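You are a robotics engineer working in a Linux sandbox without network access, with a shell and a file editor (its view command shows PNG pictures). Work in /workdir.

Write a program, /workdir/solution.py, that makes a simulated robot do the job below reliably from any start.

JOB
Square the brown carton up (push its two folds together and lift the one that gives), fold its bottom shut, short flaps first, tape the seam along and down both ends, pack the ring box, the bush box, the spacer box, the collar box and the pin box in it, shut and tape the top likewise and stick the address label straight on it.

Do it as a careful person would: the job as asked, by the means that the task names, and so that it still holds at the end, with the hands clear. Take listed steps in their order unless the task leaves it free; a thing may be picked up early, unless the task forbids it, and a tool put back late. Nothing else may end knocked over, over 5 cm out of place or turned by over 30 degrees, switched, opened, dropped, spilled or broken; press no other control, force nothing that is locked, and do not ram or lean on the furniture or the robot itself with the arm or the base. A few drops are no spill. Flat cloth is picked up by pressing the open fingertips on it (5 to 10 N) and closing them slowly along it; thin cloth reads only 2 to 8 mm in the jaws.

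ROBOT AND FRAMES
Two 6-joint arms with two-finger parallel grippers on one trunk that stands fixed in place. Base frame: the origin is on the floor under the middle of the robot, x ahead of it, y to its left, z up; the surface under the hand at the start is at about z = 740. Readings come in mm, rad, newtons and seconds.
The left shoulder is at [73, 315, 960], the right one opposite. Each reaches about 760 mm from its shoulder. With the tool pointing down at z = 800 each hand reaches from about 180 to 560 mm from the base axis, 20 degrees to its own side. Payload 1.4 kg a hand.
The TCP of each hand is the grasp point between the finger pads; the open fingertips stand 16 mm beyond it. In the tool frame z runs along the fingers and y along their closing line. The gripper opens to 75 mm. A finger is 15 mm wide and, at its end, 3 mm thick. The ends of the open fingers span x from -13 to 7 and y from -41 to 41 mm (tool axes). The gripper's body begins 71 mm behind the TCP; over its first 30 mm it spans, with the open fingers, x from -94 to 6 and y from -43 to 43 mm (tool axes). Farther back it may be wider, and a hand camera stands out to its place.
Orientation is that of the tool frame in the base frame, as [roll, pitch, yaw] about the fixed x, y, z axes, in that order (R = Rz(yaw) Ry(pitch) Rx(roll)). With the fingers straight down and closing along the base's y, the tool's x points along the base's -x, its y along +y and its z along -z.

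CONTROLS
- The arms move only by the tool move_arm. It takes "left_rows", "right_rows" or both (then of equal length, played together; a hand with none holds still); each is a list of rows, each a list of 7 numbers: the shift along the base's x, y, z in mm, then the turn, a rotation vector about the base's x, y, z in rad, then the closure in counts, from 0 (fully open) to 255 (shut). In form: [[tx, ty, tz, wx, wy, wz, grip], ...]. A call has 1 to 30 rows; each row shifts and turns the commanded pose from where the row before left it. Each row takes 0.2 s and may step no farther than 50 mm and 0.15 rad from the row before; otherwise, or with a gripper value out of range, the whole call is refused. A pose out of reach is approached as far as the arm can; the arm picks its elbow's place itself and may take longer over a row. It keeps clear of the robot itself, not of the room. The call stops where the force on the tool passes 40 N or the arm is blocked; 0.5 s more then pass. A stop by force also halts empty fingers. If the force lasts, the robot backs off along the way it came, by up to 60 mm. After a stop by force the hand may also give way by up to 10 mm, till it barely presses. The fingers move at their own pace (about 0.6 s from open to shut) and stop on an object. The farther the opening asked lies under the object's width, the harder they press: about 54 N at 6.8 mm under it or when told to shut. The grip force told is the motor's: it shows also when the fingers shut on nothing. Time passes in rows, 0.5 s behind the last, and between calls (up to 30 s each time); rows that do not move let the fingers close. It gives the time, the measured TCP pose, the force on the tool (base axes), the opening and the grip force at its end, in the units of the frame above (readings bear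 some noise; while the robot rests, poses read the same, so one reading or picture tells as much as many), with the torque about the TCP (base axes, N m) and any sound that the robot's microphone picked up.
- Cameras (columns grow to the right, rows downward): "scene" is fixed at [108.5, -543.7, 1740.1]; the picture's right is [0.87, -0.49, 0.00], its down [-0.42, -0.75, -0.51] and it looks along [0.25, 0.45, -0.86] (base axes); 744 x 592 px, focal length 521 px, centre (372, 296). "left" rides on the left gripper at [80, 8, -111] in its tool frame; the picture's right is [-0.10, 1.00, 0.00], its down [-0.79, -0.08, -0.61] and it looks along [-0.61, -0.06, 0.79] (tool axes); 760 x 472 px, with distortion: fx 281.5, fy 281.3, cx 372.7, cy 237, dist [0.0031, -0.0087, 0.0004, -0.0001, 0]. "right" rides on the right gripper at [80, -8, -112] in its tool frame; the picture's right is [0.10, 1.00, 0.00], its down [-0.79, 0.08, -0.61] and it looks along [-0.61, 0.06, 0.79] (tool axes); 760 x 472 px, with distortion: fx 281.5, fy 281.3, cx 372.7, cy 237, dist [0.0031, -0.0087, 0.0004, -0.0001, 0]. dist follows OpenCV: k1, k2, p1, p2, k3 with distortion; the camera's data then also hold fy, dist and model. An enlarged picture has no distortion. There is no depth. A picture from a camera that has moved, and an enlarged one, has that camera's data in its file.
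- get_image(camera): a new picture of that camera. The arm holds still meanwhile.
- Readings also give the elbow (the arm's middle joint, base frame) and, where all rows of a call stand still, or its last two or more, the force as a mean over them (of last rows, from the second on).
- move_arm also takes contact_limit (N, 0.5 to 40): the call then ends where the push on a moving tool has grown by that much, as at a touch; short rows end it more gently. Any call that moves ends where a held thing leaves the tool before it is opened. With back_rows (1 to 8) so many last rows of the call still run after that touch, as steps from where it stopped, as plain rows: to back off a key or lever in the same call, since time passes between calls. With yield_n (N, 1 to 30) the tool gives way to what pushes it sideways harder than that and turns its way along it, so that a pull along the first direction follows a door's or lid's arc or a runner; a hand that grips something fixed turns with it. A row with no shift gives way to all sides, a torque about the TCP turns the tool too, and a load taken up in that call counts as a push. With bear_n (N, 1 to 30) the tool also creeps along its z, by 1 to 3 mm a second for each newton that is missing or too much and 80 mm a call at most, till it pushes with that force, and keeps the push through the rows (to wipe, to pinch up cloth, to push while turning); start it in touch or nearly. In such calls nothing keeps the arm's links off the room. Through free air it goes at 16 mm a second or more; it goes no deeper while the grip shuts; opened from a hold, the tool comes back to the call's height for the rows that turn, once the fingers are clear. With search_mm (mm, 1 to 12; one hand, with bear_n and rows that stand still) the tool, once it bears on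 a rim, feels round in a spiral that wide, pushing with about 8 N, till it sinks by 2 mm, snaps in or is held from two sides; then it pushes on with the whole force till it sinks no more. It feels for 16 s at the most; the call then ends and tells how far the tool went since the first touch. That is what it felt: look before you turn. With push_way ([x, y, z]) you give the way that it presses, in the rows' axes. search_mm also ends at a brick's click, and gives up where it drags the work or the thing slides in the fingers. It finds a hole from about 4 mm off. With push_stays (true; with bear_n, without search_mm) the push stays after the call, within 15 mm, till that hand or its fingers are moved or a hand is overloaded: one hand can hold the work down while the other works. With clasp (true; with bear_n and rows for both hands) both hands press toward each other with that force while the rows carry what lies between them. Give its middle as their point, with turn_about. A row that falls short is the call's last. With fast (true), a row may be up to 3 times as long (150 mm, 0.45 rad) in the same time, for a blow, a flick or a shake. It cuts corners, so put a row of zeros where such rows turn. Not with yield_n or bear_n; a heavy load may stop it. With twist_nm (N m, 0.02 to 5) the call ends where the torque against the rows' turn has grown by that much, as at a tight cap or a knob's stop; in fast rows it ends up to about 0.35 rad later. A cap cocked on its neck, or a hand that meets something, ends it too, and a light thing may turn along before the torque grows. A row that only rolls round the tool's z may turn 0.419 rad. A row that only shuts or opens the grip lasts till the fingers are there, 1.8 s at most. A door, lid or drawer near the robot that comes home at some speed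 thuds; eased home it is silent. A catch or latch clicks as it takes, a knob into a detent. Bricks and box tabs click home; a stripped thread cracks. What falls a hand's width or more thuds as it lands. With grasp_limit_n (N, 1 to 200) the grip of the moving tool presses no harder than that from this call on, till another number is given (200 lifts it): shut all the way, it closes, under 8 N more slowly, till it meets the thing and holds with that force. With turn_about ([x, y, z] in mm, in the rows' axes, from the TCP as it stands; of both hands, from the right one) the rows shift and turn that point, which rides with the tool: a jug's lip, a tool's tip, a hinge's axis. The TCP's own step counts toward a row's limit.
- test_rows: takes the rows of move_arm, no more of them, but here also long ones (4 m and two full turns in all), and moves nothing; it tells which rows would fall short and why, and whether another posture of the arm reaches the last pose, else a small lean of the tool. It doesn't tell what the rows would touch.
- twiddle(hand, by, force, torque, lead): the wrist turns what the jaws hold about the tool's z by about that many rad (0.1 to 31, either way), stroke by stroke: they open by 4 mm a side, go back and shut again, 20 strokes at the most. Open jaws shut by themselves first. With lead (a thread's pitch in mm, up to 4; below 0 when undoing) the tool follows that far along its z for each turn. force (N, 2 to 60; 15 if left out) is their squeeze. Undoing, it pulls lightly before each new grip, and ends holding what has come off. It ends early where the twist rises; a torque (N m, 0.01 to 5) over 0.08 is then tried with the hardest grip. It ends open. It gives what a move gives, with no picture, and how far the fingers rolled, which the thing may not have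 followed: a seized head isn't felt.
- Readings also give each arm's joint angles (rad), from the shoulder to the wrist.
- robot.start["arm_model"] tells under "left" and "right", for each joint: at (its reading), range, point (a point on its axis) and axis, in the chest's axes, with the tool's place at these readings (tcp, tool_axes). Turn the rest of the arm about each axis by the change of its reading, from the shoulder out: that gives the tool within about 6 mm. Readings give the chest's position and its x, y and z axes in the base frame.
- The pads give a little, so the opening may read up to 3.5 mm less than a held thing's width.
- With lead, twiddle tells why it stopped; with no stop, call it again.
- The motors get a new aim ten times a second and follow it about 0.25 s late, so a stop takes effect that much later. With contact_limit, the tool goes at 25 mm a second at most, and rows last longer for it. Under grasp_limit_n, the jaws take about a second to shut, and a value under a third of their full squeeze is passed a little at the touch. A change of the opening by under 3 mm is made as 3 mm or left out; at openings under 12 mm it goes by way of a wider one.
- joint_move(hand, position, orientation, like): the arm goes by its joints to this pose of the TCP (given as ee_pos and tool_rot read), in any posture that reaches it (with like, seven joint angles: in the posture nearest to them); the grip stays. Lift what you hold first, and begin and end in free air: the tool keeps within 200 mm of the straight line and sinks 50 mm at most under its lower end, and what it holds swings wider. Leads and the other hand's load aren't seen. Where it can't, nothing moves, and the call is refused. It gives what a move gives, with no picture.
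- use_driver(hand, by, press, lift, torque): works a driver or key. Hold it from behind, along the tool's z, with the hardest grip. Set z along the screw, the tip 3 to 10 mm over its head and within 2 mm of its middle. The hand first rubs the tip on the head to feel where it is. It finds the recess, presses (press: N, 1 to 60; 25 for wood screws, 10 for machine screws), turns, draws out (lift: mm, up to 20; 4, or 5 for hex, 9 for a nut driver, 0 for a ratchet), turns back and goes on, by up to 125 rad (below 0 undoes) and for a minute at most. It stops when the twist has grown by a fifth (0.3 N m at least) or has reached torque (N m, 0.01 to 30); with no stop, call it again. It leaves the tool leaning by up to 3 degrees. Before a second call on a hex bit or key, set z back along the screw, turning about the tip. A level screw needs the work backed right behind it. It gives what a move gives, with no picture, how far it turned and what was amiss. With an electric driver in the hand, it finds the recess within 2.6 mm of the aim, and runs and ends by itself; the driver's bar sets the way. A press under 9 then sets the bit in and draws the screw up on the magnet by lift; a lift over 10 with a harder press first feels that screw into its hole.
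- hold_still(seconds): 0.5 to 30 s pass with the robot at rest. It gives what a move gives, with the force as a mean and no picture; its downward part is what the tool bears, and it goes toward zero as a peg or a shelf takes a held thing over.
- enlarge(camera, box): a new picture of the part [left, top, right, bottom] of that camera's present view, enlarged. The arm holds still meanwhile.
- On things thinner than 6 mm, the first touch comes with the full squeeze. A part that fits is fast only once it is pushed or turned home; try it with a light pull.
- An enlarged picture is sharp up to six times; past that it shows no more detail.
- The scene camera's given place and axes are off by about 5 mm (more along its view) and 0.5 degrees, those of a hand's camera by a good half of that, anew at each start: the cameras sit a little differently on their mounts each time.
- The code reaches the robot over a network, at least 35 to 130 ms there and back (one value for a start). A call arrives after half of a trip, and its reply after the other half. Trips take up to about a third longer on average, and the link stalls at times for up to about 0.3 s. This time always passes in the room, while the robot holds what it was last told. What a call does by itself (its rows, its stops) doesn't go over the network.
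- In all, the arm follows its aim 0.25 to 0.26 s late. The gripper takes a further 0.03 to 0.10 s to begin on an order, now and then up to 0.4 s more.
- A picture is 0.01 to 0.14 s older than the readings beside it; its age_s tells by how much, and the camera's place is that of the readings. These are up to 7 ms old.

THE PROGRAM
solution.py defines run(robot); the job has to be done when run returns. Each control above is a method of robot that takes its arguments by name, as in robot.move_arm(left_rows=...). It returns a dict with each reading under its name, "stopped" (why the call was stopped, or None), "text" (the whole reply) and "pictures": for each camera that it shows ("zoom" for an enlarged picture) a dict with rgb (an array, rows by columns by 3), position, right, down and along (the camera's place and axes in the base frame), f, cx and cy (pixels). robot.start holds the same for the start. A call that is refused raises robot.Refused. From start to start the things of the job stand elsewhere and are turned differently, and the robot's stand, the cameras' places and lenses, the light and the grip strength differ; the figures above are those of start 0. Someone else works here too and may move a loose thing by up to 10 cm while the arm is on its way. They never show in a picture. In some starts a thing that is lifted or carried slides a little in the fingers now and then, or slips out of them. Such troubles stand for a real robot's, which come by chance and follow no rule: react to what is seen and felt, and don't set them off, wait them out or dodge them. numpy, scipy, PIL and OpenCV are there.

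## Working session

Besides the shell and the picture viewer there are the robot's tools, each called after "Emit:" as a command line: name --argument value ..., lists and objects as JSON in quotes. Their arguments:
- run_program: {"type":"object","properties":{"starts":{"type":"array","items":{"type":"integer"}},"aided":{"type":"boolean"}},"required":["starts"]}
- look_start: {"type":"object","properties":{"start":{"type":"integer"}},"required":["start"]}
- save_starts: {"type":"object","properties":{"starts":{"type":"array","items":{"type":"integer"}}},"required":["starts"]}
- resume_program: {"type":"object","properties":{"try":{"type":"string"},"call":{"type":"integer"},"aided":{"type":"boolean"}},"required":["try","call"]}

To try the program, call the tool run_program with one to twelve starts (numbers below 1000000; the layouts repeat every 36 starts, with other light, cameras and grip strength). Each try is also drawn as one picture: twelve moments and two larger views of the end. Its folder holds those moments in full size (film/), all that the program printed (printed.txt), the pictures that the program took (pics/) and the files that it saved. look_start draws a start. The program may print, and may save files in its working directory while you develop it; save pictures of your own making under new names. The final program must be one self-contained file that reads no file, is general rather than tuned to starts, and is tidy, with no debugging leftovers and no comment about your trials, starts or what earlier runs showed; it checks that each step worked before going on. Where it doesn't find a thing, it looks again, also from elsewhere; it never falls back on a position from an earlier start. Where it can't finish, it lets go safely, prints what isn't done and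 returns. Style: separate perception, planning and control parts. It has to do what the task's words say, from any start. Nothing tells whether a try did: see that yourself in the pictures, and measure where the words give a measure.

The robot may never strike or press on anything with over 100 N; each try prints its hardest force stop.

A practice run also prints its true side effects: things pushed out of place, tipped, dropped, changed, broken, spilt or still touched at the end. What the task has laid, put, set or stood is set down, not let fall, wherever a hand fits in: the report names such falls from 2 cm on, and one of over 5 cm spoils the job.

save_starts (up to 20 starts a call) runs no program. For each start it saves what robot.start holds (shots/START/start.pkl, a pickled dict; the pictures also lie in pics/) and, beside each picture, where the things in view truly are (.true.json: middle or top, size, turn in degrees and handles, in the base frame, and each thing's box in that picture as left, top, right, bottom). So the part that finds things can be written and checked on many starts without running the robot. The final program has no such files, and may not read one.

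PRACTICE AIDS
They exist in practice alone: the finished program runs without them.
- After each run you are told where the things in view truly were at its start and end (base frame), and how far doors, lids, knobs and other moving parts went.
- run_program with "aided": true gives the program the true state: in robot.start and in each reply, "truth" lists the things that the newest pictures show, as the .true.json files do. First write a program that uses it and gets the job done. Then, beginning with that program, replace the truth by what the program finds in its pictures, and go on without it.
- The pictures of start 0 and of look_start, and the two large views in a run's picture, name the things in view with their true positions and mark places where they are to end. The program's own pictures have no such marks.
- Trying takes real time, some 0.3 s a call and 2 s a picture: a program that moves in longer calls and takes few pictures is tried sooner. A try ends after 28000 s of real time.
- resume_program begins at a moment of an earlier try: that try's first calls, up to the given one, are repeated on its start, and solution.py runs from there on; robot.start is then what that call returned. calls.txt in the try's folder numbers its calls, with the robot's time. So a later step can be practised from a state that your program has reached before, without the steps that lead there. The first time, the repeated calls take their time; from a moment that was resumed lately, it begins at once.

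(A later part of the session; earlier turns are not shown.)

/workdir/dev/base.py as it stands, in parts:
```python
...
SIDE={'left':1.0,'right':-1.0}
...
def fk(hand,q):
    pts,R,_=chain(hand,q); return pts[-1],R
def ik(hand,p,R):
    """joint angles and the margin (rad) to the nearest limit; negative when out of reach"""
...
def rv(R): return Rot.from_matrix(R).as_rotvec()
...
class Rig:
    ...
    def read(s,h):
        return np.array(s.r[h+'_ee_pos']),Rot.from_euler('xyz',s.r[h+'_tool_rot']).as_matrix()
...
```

```bash
cd /workdir; cat >> dev/base.py <<'E'
def jac(hand,q):
    p,R=fk(hand,q); J=np.zeros((6,6))
    for j in range(6):
        d=np.zeros(6); d[j]=1e-5; p1,R1=fk(hand,q+d); J[:3,j]=(p1-p)/1e-2; J[3:,j]=rv(R1@R.T)/1e-5
    return J
E
cat > dev/t7.py <<'E'
exec(open('/workdir/dev/base.py').read())
import sys
np.set_printoptions(precision=2)
L=pickle.load(open(sys.argv[1]+'/log.pkl','rb'))[1:int(sys.argv[2])]
for h in SIDE:
    E=[];T=[]
    for e in L:
        if e['what']!='move': continue
        q=np.array(e['r'][h+'_joint angles'])[[0,1,3,4,5,6]]; qc=ik(h,*e['cmd'][h])[0]
        E.append(q-qc); T.append(jac(h,q).T@np.r_[e['r'][h+'_force'],e['r'][h+'_moment']])
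    E=np.array(E);T=np.array(T)
    print(h,'tau',np.abs(T).mean(0),'e',np.degrees(np.abs(E)).mean(0))
    print('  k',np.array([np.polyfit(E[:,j],T[:,j],1)[0] for j in range(6)]),'corr',np.array([np.corrcoef(E[:,j],T[:,j])[0,1] for j in range(6)]))
E
python3 dev/t7.py runs/009_start11 100; python3 dev/t7.py runs/006_start6 18;  python3 dev/t7.py runs/006_start13 18; python3 dev/t7.py runs/008_start11 10
```

```text
left tau [0.34 0.89 1.59 0.74 0.19 0.09] e [0.33 0.76 0.97 1.18 0.73 0.77]
  k [ 44.39  14.35  91.35 -18.32   2.92   3.38] corr [ 0.69  0.22  0.95 -0.44  0.19  0.44]
right tau [0.32 1.04 2.12 1.2  0.14 0.09] e [0.33 0.7  1.06 1.13 0.82 0.89]
  k [ 48.72  -7.68 109.36  -5.53   3.83   2.47] corr [ 0.56 -0.09  0.95 -0.09  0.37  0.41]
left tau [0.24 0.7  1.4  0.56 0.19 0.13] e [0.57 0.46 1.   1.16 1.2  1.96]
  k [ 17.56   4.97  77.36 -22.18  -8.34   2.3 ] corr [ 0.49  0.06  0.94 -0.64 -0.95  0.73]
right tau [0.53 0.71 1.71 0.77 0.27 0.16] e [0.42 0.46 0.96 1.11 0.94 1.14]
  k [ 59.63 -46.91 102.24 -47.45  -9.62   5.18] corr [ 0.79 -0.52  0.98 -0.93 -0.55  0.57]
left tau [0.44 0.7  1.51 0.66 0.27 0.12] e [0.49 0.48 0.97 1.19 1.3  1.96]
  k [ 34.96   5.97  86.48 -25.06 -11.67   2.95] corr [ 0.55  0.07  0.93 -0.66 -0.96  0.83]
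right tau [0.27 0.66 1.6  0.72 0.18 0.15] e [0.55 0.7  1.05 0.95 1.16 1.59]
  k [ 14.61 -32.66  88.26 -43.94  -6.23   3.84] corr [ 0.37 -0.64  0.98 -0.92 -0.6   0.67]
left tau [0.2  0.61 1.11 1.1  0.11 0.09] e [0.32 1.23 0.51 0.53 0.37 0.58]
  k [ 38.06  60.54 110.03 -68.49 -19.45   8.37] corr [ 0.82  0.36  0.94 -0.88 -0.82  0.91]
right tau [0.23 1.12 1.85 1.14 0.12 0.16] e [0.18 1.14 1.18 0.86 0.89 0.96]
  k [-19.33  26.8   86.31  -0.19   0.44   5.06] corr [-0.24  0.61  0.9  -0.    0.05  0.65]
```

```bash
cd /workdir; ls; ls dev runs; cat dev/base.py
```

```text
dev
pics
runs
shots
solution.py
start0
view
dev:
ba.py
ba2.py
base.py
e1.py
e2.py
e3.py
e4.py
e5.py
e6.py
kin0.py
mont.py
rect.py
summ.py
t2.py
t3.py
t4.py
t6.py
t7.py
t_kin.py

runs:
003_start11
003_start6
003_start9
004_start3
005_start24
005_start26
005_start6
006_start13
006_start6
007_start9
008_start11
009_start11
import math, time, pickle
import numpy as np
import cv2
from scipy.spatial.transform import Rotation as Rot
np.set_printoptions(precision=1,suppress=True,linewidth=200)
TABLE=740.0
LIM=np.array([[-2.58,3.02],[-1.536,2.059],[0.035,3.054],[-1.536,1.536],[0.035,3.107],[-2.059,2.059]])
SIDE={'left':1.0,'right':-1.0}
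def Rx(a): return Rot.from_rotvec([a,0,0]).as_matrix()
def Ry(a): return Rot.from_rotvec([0,a,0]).as_matrix()
def Rz(a): return Rot.from_rotvec([0,0,a]).as_matrix()
rad=math.radians; deg=math.degrees
def V(*a): return np.array(a,float)
def unit(v):
    v=np.asarray(v,float); return v/np.linalg.norm(v)
DOWN=np.diag([-1.,1.,-1.])
R_ZERO=np.array([[0,0,1.],[0,1,0],[-1,0,0]])
def frame(z,x):
    z=unit(z); x=np.asarray(x,float); x=unit(x-z*(x@z)); return np.c_[x,np.cross(z,x),z]
def chain(hand,q):
    s=SIDE[hand]
    R=Rz(-s*q[0]); p=V(60,300*s,960)+R@V(20,0,0); pts=[p]
    R=R@Ry(q[1]); p=p+R@V(0,0,264); pts.append(p)
    R=R@Ry(q[2]-math.pi/2); p=p+R@V(245,0,60); pts.append(p)
    R=R@Ry(q[3]); p=p+R@V(74,0,0); pts.append(p); R4=R
    R=R@Rz(s*(q[4]-math.pi/2))@Rx(-s*q[5])@R_ZERO
    p=p+R@V(44,0,166.3); pts.append(p)
    return pts,R,R4
def fk(hand,q):
    pts,R,_=chain(hand,q); return pts[-1],R
def ik(hand,p,R):
    """joint angles and the margin (rad) to the nearest limit; negative when out of reach"""
    s=SIDE[hand]
    W=p-R@V(44,0,166.3)-V(60,300*s,960)
    yaw=math.atan2(W[1],W[0]); A=Rz(-yaw); W=A@W-V(20,0,0); Rl=A@R; z=Rl[:,2]
    psi=math.asin(max(-1,min(1,z[1]))); phi=math.atan2(-z[2],z[0])
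    if phi<-2.0: phi+=2*math.pi
    M=(Ry(phi)@Rz(psi)).T@Rl@R_ZERO.T
    roll=math.atan2(M[2,1],M[1,1])
    J=W-74*V(math.cos(phi),0,-math.sin(phi))
    d=math.hypot(J[0],J[2]); L1=264.; L2=math.hypot(245,60)
    c=(d*d-L1*L1-L2*L2)/(2*L1*L2); bend=math.acos(max(-1,min(1,c)))
    q2=math.atan2(J[0],J[2])-math.atan2(L2*math.sin(bend),L1+L2*math.cos(bend))
    q3=bend+math.atan2(60,245)
    q=V(-s*yaw,q2,q3,phi+math.pi/2-q2-q3,s*psi+math.pi/2,-s*roll)
    m=min((q-LIM[:,0]).min(),(LIM[:,1]-q).min(),(L1+L2-d)/100)
    return q,m
def rv(R): return Rot.from_matrix(R).as_rotvec()
def rm(w): return Rot.from_rotvec(w).as_matrix()
class Rig:
    def __init__(s,robot):
        s.robot=robot; s.r=robot.start; s.log=[]; s.n=0
        s.cmd={h:s.read(h) for h in SIDE}; s.grip={h:0 for h in SIDE}
        s.T={}; s.note(s.r,'start')
    def note(s,r,what):
        for t in r.get('truth') or []: s.T[t['name']]=t
        s.log.append(dict(what=what,n=s.n,cmd=dict(s.cmd),r={k:v for k,v in r.items() if k!='pictures'}))
    def save(s): pickle.dump(s.log,open('log.pkl','wb'))
    def read(s,h):
        return np.array(s.r[h+'_ee_pos']),Rot.from_euler('xyz',s.r[h+'_tool_rot']).as_matrix()
    def q(s,h): return np.array(s.r[h+'_joint angles'])[[0,1,3,4,5,6]]
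    def play(s,paths,grip=None,say=True,**kw):
        n=max(len(p) for p in paths.values()); s.grip.update(grip or {})
        for k in range(0,n,30):
            rows={}
            for h,path in paths.items():
                rr=[]
                for i in range(k,min(n,k+30)):
                    p,R=path[min(i,len(path)-1)][:2]; p0,R0=s.cmd[h]
                    rr.append([float(x) for x in p-p0]+[float(x) for x in rv(R@R0.T)]+[int(s.grip[h])]); s.cmd[h]=(p,R)
                rows[h+'_rows']=rr
            s.r=s.robot.move_arm(**rows,**kw); s.n+=1; s.note(s.r,'move')
            short=[l for l in s.r['text'].split('\n') if 'out of reach' in l]
            if short: print('  !! SHORT',short); s.r['stopped']=s.r['stopped'] or 'short'
            if s.r['stopped']: break
        if say:
            for h in paths:
                p,R=s.read(h); print(s.n,'t',s.r['time_s'],h,n,'at',p,'err',p-s.cmd[h][0],np.degrees(rv(R@s.cmd[h][1].T)),'F',s.r[h+'_force'],'gap',s.r[h+'_finger_gap'],s.r['stopped'] or '',[l for l in s.r['text'].split('\n') if 'sound' in l or 'hear' in l] or '')
        if s.r['stopped']:
            for h in paths: s.cmd[h]=s.read(h)
        return s.r
    def line(s,h,p,R=None,step=40,turn=0.13,start=None):
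        p0,R0=start or s.cmd[h]; R=R0 if R is None else R; p=np.array(p,float); w=rv(R@R0.T)
        n=int(max(1,np.ceil(np.linalg.norm(p-p0)/step),np.ceil(np.linalg.norm(w)/turn)))
        path=[(p0+(p-p0)*i/n,rm(w*i/n)@R0) for i in range(1,n+1)]
        m=min(ik(h,*a)[1] for a in path)
        if m<0.02: print('  !! reach',h,p,round(m,2),np.round(ik(h,p,R)[0]*57.3))
        return path
    def jline(s,h,p,R,step=45,turn=0.14):
        q0=ik(h,*s.cmd[h])[0]; q1,m=ik(h,p,R)
        if m<0.02: print('  !! reach',h,p,round(m,2),np.round(q1*57.3))
        for n in range(1,200):
            path=[s.cmd[h]]+[fk(h,q0+(q1-q0)*i/n) for i in range(1,n+1)]
            if all(np.linalg.norm(a[0]-b[0])<step and np.linalg.norm(rv(a[1]@b[1].T))<turn for a,b in zip(path,path[1:])): return path[1:]
    def go(s,h,p,R=None,g=None,step=40,**kw):
        return s.play({h:s.line(h,p,R,step)},None if g is None else {h:g},**kw)
    def shot(s,cam):
        r=s.robot.get_image(camera=cam); s.n+=1; s.note(dict(s.r,truth=r.get('truth')),'pic '+cam); return r['pictures'][cam]
    def zoom(s,X,rr,cam='scene',p=None):
        p=p or s.robot.start['pictures']['scene'] if not hasattr(s,'scene') else p or s.scene
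        d=np.array(X,float)-p['position']; z=d@p['along']; u=p['cx']+p['f']*(d@p['right'])/z; v=p['cy']+p['f']*(d@p['down'])/z; h=rr*p['f']/z
        H,W=p['rgb'].shape[:2]
        r=s.robot.enlarge(camera=cam,box=[int(max(0,u-h*W/H)),int(max(0,v-h)),int(min(W,u+h*W/H)),int(min(H,v+h))]); s.n+=1; s.note(dict(s.r,truth=r.get('truth')),'zoom '+cam)
        return r['pictures']['zoom']
    def angles(s):
        print('   ',{k.replace('brown carton ','').replace(' flap',''):t['now'] for k,t in s.T.items() if 'now' in t},s.T['brown carton']['centre'],s.T['brown carton'].get('yaw'),s.T['brown carton'].get('tilt'))
def jac(hand,q):
    p,R=fk(hand,q); J=np.zeros((6,6))
    for j in range(6):
        d=np.zeros(6); d[j]=1e-5; p1,R1=fk(hand,q+d); J[:3,j]=(p1-p)/1e-2; J[3:,j]=rv(R1@R.T)/1e-5
    return J
```

```bash
cd /workdir; cat dev/e5.py; cat dev/e6.py; cat dev/ba2.py; cat dev/mont.py; cat dev/rect.py
```

```text
def tip_pose(tip,R,off): return tip-R@np.array(off,float),R
def run(robot):
    g=Rig(robot); c=np.array(g.T['brown carton']['centre']); yaw=rad(g.T['brown carton']['yaw']+90)
    Rc=Rz(yaw); c[2]=TABLE
    W=lambda x,y,z: c+Rc@V(x,y,z)
    RR=Rc@Rx(rad(20))@DOWN; oR=(-2,-38,16)
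    RL=lambda lean: Rc@Rx(rad(-lean))@DOWN; oL=(-2,0,16)
    def both(l,r,step=40,**kw): return g.play({'left':g.line('left',*l,step=step),'right':g.line('right',*r,step=step)},**kw)
    both(tip_pose(W(0,140,110),RL(0),oL),tip_pose(W(0,-310,110),RR,oR),grip={'left':255,'right':0})
    both(tip_pose(W(0,140,-5),RL(0),oL),tip_pose(W(0,-310,-5),RR,oR),step=15)
    both(tip_pose(W(0,122,-3),RL(0),oL),tip_pose(W(0,-285,-3),RR,oR),step=6)
    g.shot('scene'); g.zoom(W(0,-80,60),260); g.angles()
    def at(th):
        t=rad(th); C=V(0,-120-170*math.cos(t),10+170*math.sin(t)); A=V(0,120,4); d=unit(A-C)
        pre=8*max(0,1-th/70)
        return tip_pose(W(0,122,-3),RL(max(0,th-55)),oL),tip_pose(W(*(C+d*pre+V(0,2,-12))),RR,oR)
    def arc(a,b):
        P=[at(t) for t in np.arange(a,b+0.1,4.0)]
        g.play({'left':[p[0] for p in P],'right':[p[1] for p in P]})
    arc(2,22); g.zoom(W(0,-80,60),260); g.angles()
    arc(26,58); g.zoom(W(0,-80,60),260); g.angles()
    arc(62,90); g.zoom(W(0,-80,60),260); g.angles()
    g.go('right',g.cmd['right'][0]+Rc@V(0,-40,70),step=10); g.shot('scene'); g.zoom(W(0,-80,60),260); g.angles()
    robot.hold_still(seconds=5); g.shot('scene'); g.angles()
    g.save()
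def run(robot):
    g=Rig(robot); rng=np.random.default_rng(2)
    g.play({h:g.jline(h,V(330,300*SIDE[h],980),Ry(-0.5)@DOWN) for h in SIDE},say=False)
    q0={h:ik(h,*g.cmd[h])[0] for h in SIDE}
    for k in range(22):
        tg={}
        for h,s in SIDE.items():
            while True:
                q=q0[h]+rng.uniform(-1,1,6)*V(.3,.5,.5,.5,.5,.8) if k%2==0 else ik(h,*g.cmd[h])[0]+rng.uniform(-1,1,6)*0.08
                p,R=fk(h,q)
                if ik(h,p,R)[1]>0.1 and 880<p[2]<1150 and 300<p[0]<520 and s*p[1]>150: break
            tg[h]=g.jline(h,p,R,step=25,turn=0.08)
        g.play(tg,say=False)
        if k%4==0: g.play({h:[g.cmd[h]]*3 for h in SIDE},say=False)
    g.save()
exec(open('/workdir/dev/rect.py').read())
import sys
from scipy.optimize import least_squares
np.set_printoptions(precision=2)
run=sys.argv[1]
views,tr=pickle.load(open(run+'/tracks.pkl','rb'))
vi=np.array([v for t in tr for v,_ in t]); ti=np.array([k for k,t in enumerate(tr) for _ in t]); xy=np.array([views[v]['xy'][x] for t in tr for v,x in t])
ray=np.c_[xy,np.ones(len(xy))]; ray/=np.linalg.norm(ray,axis=1,keepdims=True)
W=np.ones(len(vi))
def resid(Rs,Cs):
    d=np.einsum('nij,nj->ni',Rs[vi],ray); c=Cs[vi]
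    P=(np.eye(3)-d[:,:,None]*d[:,None,:])*W[:,None,None]
    A=np.zeros((len(tr),3,3)); b=np.zeros((len(tr),3)); np.add.at(A,ti,P); np.add.at(b,ti,np.einsum('nij,nj->ni',P,c))
    X=np.linalg.solve(A+1e-7*np.eye(3),b[...,None])[...,0]
    e=X[ti]-c; dist=np.linalg.norm(e,axis=1,keepdims=True)
    return np.cross(e/dist,d)*281,X,dist[:,0]
for p in views:
    if p['cam']!='scene':
        t,R=fk(p['cam'],p['q']); p['mR']=R.T@p['R']; p['mt']=R.T@(p['position']-t)
def poses(x,free):
    Rs=[];Cs=[]
    for k,p in enumerate(views):
        if p['cam']=='scene': Rs.append(rm(x[24:27])@p['R']); Cs.append(p['position']+x[27:30]*100); continue
        o=0 if p['cam']=='left' else 12
        dq=x[o:o+6]+(x[30+6*k:36+6*k] if free else 0)
        t,R=fk(p['cam'],p['q']+dq); Rs.append(R@rm(x[o+6:o+9])@p['mR']); Cs.append(t+R@(p['mt']+x[o+9:o+12]*100))
    return np.array(Rs),np.array(Cs)
pri=np.r_[[1/.05]*6,[1/.005]*3,[1/.03]*3]; pri=np.r_[pri,pri,[1/.009]*3,[1/.05]*3]*0.5
x=np.zeros(30)
for free,sc in ((0,8),(0,4),(1,3),(1,1),(1,.6),(1,.5)):
    if free and len(x)==30: x=np.r_[x,np.zeros(6*len(views))]; pri=np.r_[pri,[0.5/.01]*6*len(views)]
    for _ in range(4):
        r,X,dist=resid(*poses(x,free)); e=np.linalg.norm(r,axis=1); w=1/(1+(e/sc)**2); W=w*(500/np.maximum(dist,200))**2+1e-6
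    f=lambda x: np.r_[(resid(*poses(x,free))[0]*np.sqrt(w)[:,None]).ravel(),x*pri]
    x=least_squares(f,x,max_nfev=4).x
    r,X,dist=resid(*poses(x,free)); print(free,np.percentile(np.linalg.norm(r,axis=1),[25,50,75,90]))
    print(np.degrees(x[:9]),x[9:12]*100,np.degrees(x[12:21]),x[21:24]*100,np.degrees(x[24:27]),x[27:30]*100)
Rs,Cs=poses(x,1)
for cam in SIDE:
  for k,p in enumerate(views):
    if p['cam']==cam:
        o=0 if cam=='left' else 12; dq=x[o:o+6]+x[30+6*k:36+6*k]
        print(cam,(vi==k).sum(),np.round(np.degrees(p['q'])),'dq',np.degrees(dq),'tcp',fk(cam,p['q']+dq)[0]-fk(cam,p['q'])[0],'rot %.1f'%deg(np.linalg.norm(rv(Rs[k]@p['R'].T))))
pickle.dump((x,Rs,Cs,X),open(run+'/ba.pkl','wb'))
import sys,glob,os
from PIL import Image,ImageDraw
def mont(fs,out,cols=3,w=None):
    ims=[Image.open(f).convert('RGB') for f in fs]
    w=w or 760
    ims=[im.resize((w,int(im.height*w/im.width)),Image.LANCZOS) if im.width!=w else im for im in ims]
    rows=[ims[i:i+cols] for i in range(0,len(ims),cols)]
    H=[max(i.height for i in r) for r in rows]
    W=Image.new('RGB',(cols*w,sum(H))); y=0;k=0
    for r,h in zip(rows,H):
        for i,im in enumerate(r):
            ImageDraw.Draw(im).text((4,2),os.path.basename(fs[k]),fill=(255,255,0)); k+=1
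            W.paste(im,(i*w,y))
        y+=h
    W.save(out)
if __name__=='__main__':
    # mont.py run pattern cols w
    run=sys.argv[1]
    d=sorted(glob.glob('/workdir/runs/*'),key=os.path.getmtime)[-1] if run=='-' else glob.glob(f'/workdir/runs/{run}*')[0]
    fs=[]
    for pat in sys.argv[2].split(','): fs+=sorted(glob.glob(f'{d}/pics/{pat}.png'))
    fs=[f for f in fs if '/000_' not in f] or fs
    mont(fs,'/workdir/view/m.png',int(sys.argv[3]) if len(sys.argv)>3 else 3,int(sys.argv[4]) if len(sys.argv)>4 else 660)
    print(d,len(fs))
exec(open('/workdir/dev/base.py').read())
import json,glob
def loadpic(f):
    p=json.load(open(f[:-4]+'.json'))
    for k in ('position','right','down','along'): p[k]=np.array(p[k])
    p['rgb']=cv2.imread(f)[:,:,::-1].copy(); return p
def proj(p,X):
    d=np.asarray(X,float)-p['position']; z=d@p['along']
    return np.stack([p['cx']+p['f']*(d@p['right'])/z, p['cy']+p.get('fy',p['f'])*(d@p['down'])/z],-1)
def rectify(p,o,ex,ey,xr,yr,k,grid=20):
    xs=np.arange(xr[0],xr[1],1/k); ys=np.arange(yr[1],yr[0],-1/k)
    X=o+xs[None,:,None]*ex+ys[:,None,None]*ey
    uv=proj(p,X).astype(np.float32)-0.5
    im=cv2.remap(p['rgb'][:,:,::-1],uv[...,0],uv[...,1],cv2.INTER_LINEAR).copy()
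    if grid:
        for x in range(int(np.ceil(xr[0]/grid))*grid,xr[1],grid):
            u=int((x-xr[0])*k); im[::3,u]=(0,255,255); cv2.putText(im,str(x),(u+2,12),0,0.4,(0,255,255))
        for y in range(int(np.ceil(yr[0]/grid))*grid+grid,yr[1],grid):
            v=int((yr[1]-y)*k); im[v,::3]=(0,255,255); cv2.putText(im,str(y),(2,v-2),0,0.4,(0,255,255))
    return im
```

View /workdir/start0/pics/000_scene.png

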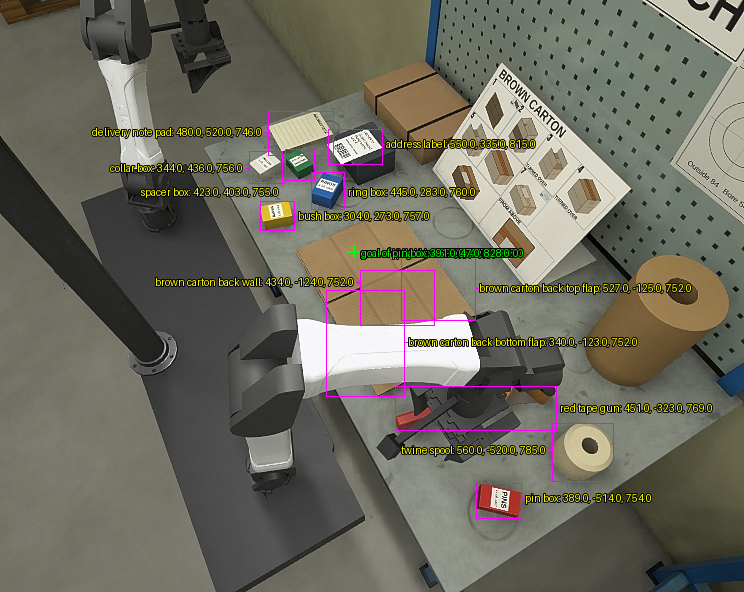

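```bash
cd /workdir; python3 -c "
import json
t=json.load(open('shots/6/pics/000_scene.true.json'))
for x in (t if isinstance(t,list) else t.get('things',t)): print(x)
" 2>&1 | cut -c1-400; cat dev/t7.py; ls shots/6 shots/6/pics; python3 -c "
import pickle
s=pickle.load(open('shots/6/start.pkl','rb'))
print(s.keys())
for k,v in s.items():
    if k not in('pictures','text'): print(k,v)
"
```

```text
{'name': 'brown carton', 'centre': [502.0, 14.0, 742.0], 'size': [240.0, 101.0, 4.0], 'yaw': -88.0, 'tilt': 0, 'foot_top_z': [740.0, 743.0]}
{'name': 'ring box', 'centre': [533.0, 234.0, 760.0], 'size': [54.0, 72.0, 40.0], 'yaw': -174.0, 'tilt': 0, 'foot_top_z': [740.0, 780.0], 'box': [192, 294, 243, 343]}
{'name': 'brown carton inside', 'top': [457.0, 13.0, 828.0], 'size': [228.0, 158.0], 'yaw': -88.0}
{'name': 'bush box', 'centre': [364.0, 417.0, 757.0], 'size': [48.0, 70.0, 34.0], 'yaw': -82.0, 'tilt': 0, 'foot_top_z': [740.0, 774.0], 'box': [134, 418, 181, 468]}
{'name': 'spacer box', 'centre': [357.0, 302.0, 755.0], 'size': [46.0, 66.0, 30.0], 'yaw': 174.0, 'tilt': 0, 'foot_top_z': [740.0, 770.0], 'box': [197, 401, 242, 439]}
{'name': 'collar box', 'centre': [513.0, 358.0, 756.0], 'size': [50.0, 64.0, 32.0], 'yaw': 44.0, 'tilt': 0, 'foot_top_z': [740.0, 772.0], 'box': [137, 334, 181, 378]}
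{'name': 'pin box', 'centre': [321.0, -524.0, 754.0], 'size': [40.0, 70.0, 28.0], 'yaw': 103.0, 'tilt': 0, 'foot_top_z': [740.0, 768.0], 'box': [606, 239, 649, 274]}
{'name': 'address label', 'centre': [632.0, 310.0, 815.0], 'size': [76.0, 114.0, 0.0], 'yaw': -103.0, 'tilt': 0, 'foot_top_z': [814.0, 816.0], 'box': [128, 247, 178, 313]}
{'name': 'red tape gun', 'centre': [484.0, -373.0, 769.0], 'size': [307.0, 125.0, 58.0], 'yaw': -3.0, 'tilt': 0, 'foot_top_z': [740.0, 798.0], 'handles': [[390.0, -385.0, 769.0]], 'box': [476, 128, 566, 279]}
{'name': 'brown carton right bottom flap', 'centre': [417.0, -193.0, 745.0], 'handles': [[382.0, -167.0, 744.0]], 'moves': 'turns', 'axis': [-0.03, 1.0, -0.03], 'pivot': [460.0, -192.0, 745.0], 'now': -0.0, 'shut_open': [90.0, 0.0]}
{'name': 'brown carton back bottom flap', 'centre': [412.0, -158.0, 752.0], 'handles': [[379.0, -198.0, 752.0]], 'moves': 'turns', 'axis': [0.03, -1.0, 0.0], 'pivot': [456.0, -157.0, 752.0], 'now': 0.0, 'shut_open': [90.0, 0.0], 'box': [370, 245, 500, 336]}
{'name': 'delivery note pad', 'centre': [530.0, 470.0, 746.0], 'size': [105.0, 148.0, 12.0], 'yaw': -93.0, 'tilt': 0, 'foot_top_z': [740.0, 752.0], 'box': [60, 327, 140, 423]}
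{'name': 'twine spool', 'centre': [610.0, -570.0, 785.0], 'size': [84.0, 84.0, 90.0], 'yaw': -90.0, 'tilt': 0, 'foot_top_z': [740.0, 830.0], 'box': [551, 86, 602, 143]}
{'name': 'brown carton back wall', 'centre': [506.0, -156.0, 752.0], 'moves': 'turns', 'axis': [-1.0, -0.03, 0.0], 'pivot': [509.0, -276.0, 750.0], 'now': 178.0, 'shut_open': [90.0, 0.0], 'box': [344, 200, 480, 298]}
{'name': 'brown carton right top flap', 'centre': [597.0, -188.0, 745.0], 'handles': [[632.0, -187.0, 745.0]], 'moves': 'turns', 'axis': [0.03, -1.0, 0.03], 'pivot': [554.0, -190.0, 745.0], 'now': -0.0, 'shut_open': [90.0, 0.0]}
exec(open('/workdir/dev/base.py').read())
import sys
np.set_printoptions(precision=2)
L=pickle.load(open(sys.argv[1]+'/log.pkl','rb'))[1:int(sys.argv[2])]
for h in SIDE:
    E=[];T=[]
    for e in L:
        if e['what']!='move': continue
        q=np.array(e['r'][h+'_joint angles'])[[0,1,3,4,5,6]]; qc=ik(h,*e['cmd'][h])[0]
        E.append(q-qc); T.append(jac(h,q).T@np.r_[e['r'][h+'_force'],e['r'][h+'_moment']])
    E=np.array(E);T=np.array(T)
    print(h,'tau',np.abs(T).mean(0),'e',np.degrees(np.abs(E)).mean(0))
    print('  k',np.array([np.polyfit(E[:,j],T[:,j],1)[0] for j in range(6)]),'corr',np.array([np.corrcoef(E[:,j],T[:,j])[0,1] for j in range(6)]))
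shots/6:
pics
start.pkl

shots/6/pics:
000_left.json
000_left.png
000_left.true.json
000_right.json
000_right.png
000_right.true.json
000_scene.json
000_scene.png
000_scene.true.json
dict_keys(['stopped', 'text', 'time_s', 'left_ee_pos', 'left_tool_rot', 'left_force', 'left_moment', 'left_finger_gap', 'left_grasp_force', 'left_joint angles', 'left_elbow', 'right_ee_pos', 'right_tool_rot', 'right_force', 'right_moment', 'right_finger_gap', 'right_grasp_force', 'right_joint angles', 'right_elbow', 'chest position', 'chest axes', 'pictures', 'arm_model'])
stopped None
time_s 0.0
left_ee_pos [228.9, 502.6, 989.0]
left_tool_rot [3.133, -0.007, -3.136]
left_force [-0.4, 0.2, 0.3]
left_moment [0.02, 0.01, 0.02]
left_finger_gap 75.0
left_grasp_force 0.1
left_joint angles [-0.756, 0.082, 0.0, 1.705, 1.354, 1.581, -0.749]
left_elbow [90.0, 328.8, 1222.9]
right_ee_pos [288.5, -418.8, 954.4]
right_tool_rot [-3.138, -0.016, 3.135]
right_force [-0.1, 0.0, -0.3]
right_moment [-0.03, 0.02, -0.01]
right_finger_gap 75.0
right_grasp_force 0.1
right_joint angles [-0.407, 0.112, 0.0, 1.812, 1.23, 1.58, -0.401]
right_elbow [106.0, -320.0, 1221.8]
chest position [-0.0, -0.0, 960.0]
chest axes [[1.0, 0.0, 0.0], [0.0, 1.0, 0.0], [0.0, 0.0, 1.0]]
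arm_model {'left': {'at': [-0.7552, 0.08255, 0.0, 1.70501, 1.3535, 1.58162, -0.74927], 'range': [[-2.58309, 3.01942], [-1.53589, 2.05949], [0.0, 0.0], [0.03491, 3.05433], [-1.53589, 1.53589], [0.03491, 3.10669], [-2.05949, 2.05949]], 'point': [[60.0, 300.0, -40.9], [74.6, 313.7, 0.0], [74.6, 313.7, 0.0], [90.4, 328.6, 263.1], [274.1, 501.5, 269.0], [302.8, 528.6, 195.0], [273.8, 501.8, 159.7]], 'axis': [[0.0, 0.0, -1.0], [-0.6854, 0.7282, 0.0], [0.0, 0.0, 0.0], [-0.6854, 0.7282, 0.0], [-0.6854, 0.7282, 0.0], [0.7282, 0.6854, 0.0005], [0.0071, -0.0083, 0.9999]], 'slides': [False, False, False, False, False, False, False], 'tcp': [228.9, 502.6, 29.0], 'tool_axes': [[-1.0, -0.0059, 0.0071], [-0.0058, 1.0, 0.0083], [-0.0071, 0.0083, -0.9999]]}, 'right': {'at': [-0.40719, 0.1124, 0.0, 1.81148, 1.23063, 1.5797, -0.40073], 'range': [[-2.58309, 3.01942], [-1.53589, 2.05949], [0.0, 0.0], [0.03491, 3.05433], [-1.53589, 1.53589], [0.03491, 3.10669], [-2.05949, 2.05949]], 'point': [[60.0, -300.0, -40.9], [78.4, -307.9, 0.0], [78.4, -307.9, 0.0], [105.6, -319.6, 262.3], [335.7, -418.9, 233.9], [371.1, -434.2, 159.4], [334.3, -418.6, 124.6]], 'axis': [[0.0, 0.0, 1.0], [0.396, 0.9182, 0.0], [0.0, 0.0, 0.0], [0.396, 0.9182, 0.0], [0.396, 0.9182, 0.0], [-0.9182, 0.396, 0.0131], [-0.0156, -0.003, -0.9999]], 'slides': [False, False, False, False, False, False, False], 'tcp': [288.2, -418.8, -5.7], 'tool_axes': [[-0.9999, 0.0064, 0.0156], [0.0063, 1.0, -0.0031], [-0.0156, -0.003, -0.9999]]}}
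```

```bash
cd /workdir; ls view runs/004_start3/pics runs/007_start9/pics runs/008_start11/pics; cat runs/008_start11/printed.txt | cut -c1-300
```

```text
runs/004_start3/pics:
000_left.json
000_left.png
000_right.json
000_right.png
000_scene.json
000_scene.png
008_right.json
008_right.png
009_zoom.json
009_zoom.png
011_right.json
011_right.png
012_zoom.json
012_zoom.png
017_right.json
017_right.png
018_zoom.json
018_zoom.png

runs/007_start9/pics:
000_left.json
000_left.png
000_right.json
000_right.png
000_scene.json
000_scene.png
003_zoom.json
003_zoom.png
007_zoom.json
007_zoom.png
010_zoom.json
010_zoom.png
014_zoom.json
014_zoom.png

runs/008_start11/pics:
000_left.json
000_left.png
000_right.json
000_right.png
000_scene.json
000_scene.png
005_scene.json
005_scene.png
006_zoom.json
006_zoom.png
008_zoom.json
008_zoom.png
010_zoom.json
010_zoom.png
013_zoom.json
013_zoom.png
015_scene.json
015_scene.png
016_zoom.json
016_zoom.png
019_scene.json
019_scene.png

view:
m.png
scenes0.png
scenes1.png
scenes2.png
z11.png
z6.png
z9.png
1 t 2.0 left 7 at [497.2 228.8 867.7] err [2.  2.2 1.7] [ 0.1 -0.9  1.2] F [-11.2, 1.8, -0.2] gap 0.0  
1 t 2.0 right 7 at [ 451.4 -195.2  879. ] err [-7.2 -3.7  1. ] [-2.   1.  -1.7] F [-7.9, -1.6, -0.8] gap 75.0  
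2 t 4.2 left 8 at [499.4 228.  763.9] err [ 4.2  1.4 12.9] [ 0.1 -0.9  0.7] F [-1.2, 0.2, 2.2] gap 0.0  
2 t 4.2 right 8 at [ 461.1 -193.5  773.1] err [ 2.5 -2.  10.1] [-0.8 -0.4 -0.7] F [0.8, 0.1, 2.1] gap 75.0  
3 t 5.7 left 5 at [498.  211.9 762.9] err [4.4 3.2 9.9] [-0.  -1.2 -0.2] F [-4.2, 2.1, 2.4] gap 0.0  
3 t 5.7 right 5 at [ 458.  -171.4  770. ] err [-2.8 -4.8  5. ] [-0.5 -0.2  0.4] F [-7.8, -1.8, 2.0] gap 75.0  
    {'left bottom': 0.0, 'back bottom': 0.0, 'front bottom': 0.0, 'right bottom': -0.0, 'left wall': 2.0, 'back wall': 178.0, 'right wall': 2.0, 'left top': 0.0, 'right top': -0.0, 'back top': 0.0} [485.0, 87.0, 742.0] -95.0 0
6 t 7.7 left 6 at [497.9 211.8 762.7] err [4.3 3.1 9.7] [-0.  -1.2 -0.2] F [-3.8, 1.4, 2.2] gap 0.0  
6 t 7.7 right 6 at [ 458.3 -156.   813.1] err [ -3.8  -4.1 -15.7] [-0.5  0.8  0.4] F [-1.5, -0.8, -3.5] gap 75.0  
    {'left bottom': 0.0, 'back bottom': 0.0, 'front bottom': 0.0, 'right bottom': -0.0, 'left wall': 2.0, 'back wall': 178.0, 'right wall': 2.0, 'left top': 0.0, 'right top': -0.0, 'back top': 0.0} [486.0, 93.0, 742.0] -95.0 0
8 t 10.4 left 9 at [497.8 208.  762.8] err [ 4.1 -1.5  9.8] [ 0.7 -1.2  0.1] F [1.1, -0.8, 2.2] gap 0.0  
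8 t 10.4 right 9 at [466.  -89.4 904.2] err [-1.6 -0.6 -5.4] [0.4 0.3 0.6] F [-7.2, -2.7, -2.5] gap 75.0  
    {'left bottom': 0.0, 'back bottom': 0.0, 'front bottom': 0.0, 'right bottom': -0.0, 'left wall': 2.0, 'back wall': 178.0, 'right wall': 2.0, 'left top': 0.0, 'right top': -0.0, 'back top': 0.0, 'front top': 0.0} [486.0, 93.0, 742.0] -95.0 0
  !! SHORT ['right hand out of reach, approached as far as the arm can: row 8 (row 8: joint 4 at its end (1 is at the shoulder); short by 6.0 mm and 0.0 rad)']
10 t 12.7 left 8 at [495.3 220.8 757.7] err [0.9 2.9 7.6] [ 2.1 -0.3  0.7] F [-11.3, -0.6, 3.8] gap 0.0 short 
10 t 12.7 right 8 at [478.3  -4.9 948. ] err [ 2.9 -4.6 12. ] [ 1.9 -2.3  0.7] F [-5.9, -3.2, 0.0] gap 75.0 short 
    {'left bottom': 0.0, 'back bottom': 0.0, 'front bottom': 0.0, 'right bottom': -0.0, 'left wall': 2.0, 'back wall': 178.0, 'right wall': 2.0, 'left top': 0.0, 'right top': -0.0, 'back top': 0.0, 'front top': 0.0} [486.0, 93.0, 742.0] -95.0 0
  !! reach right [ 474.8  -44.7 1018. ] -0.18 [23. 58. 14. 96. 71. 29.]
  !! SHORT ['right hand out of reach, approached as far as the arm can: row 3 (row 3: joint 4 at its end (1 is at the shoulder); short by 10.0 mm and 0.0 rad)']
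12 t 14.0 right 9 at [465.  -14.9 932.9] err [ -9.8  29.8 -85.1] [-2.7  5.1 -0.4] F [3.8, 2.2, -2.5] gap 75.0 short 
    {'left bottom': 0.0, 'back bottom': 0.0, 'front bottom': 0.0, 'right bottom': -0.0, 'left wall': 2.0, 'back wall': 178.0, 'right wall': 2.0, 'left top': 0.0, 'right top': -0.0, 'back top': 0.0, 'front top': 0.0} [486.0, 93.0, 742.0] -95.0 0
    {'left bottom': 0.0, 'back bottom': 0.0, 'front bottom': 0.0, 'right bottom': -0.0, 'left wall': 2.0, 'back wall': 178.0, 'right wall': 2.0, 'left top': 0.0, 'right top': -0.0, 'back top': 0.0, 'front top': 0.0} [486.0, 93.0, 742.0] -95.0 0
```

```bash
cd /workdir; python3 dev/mont.py 004 '*zoom' 3 660; cp view/m.png view/a.png; python3 dev/mont.py 007 '*zoom' 2 760
```

```text
/workdir/runs/004_start3 3
/workdir/runs/007_start9 4
```

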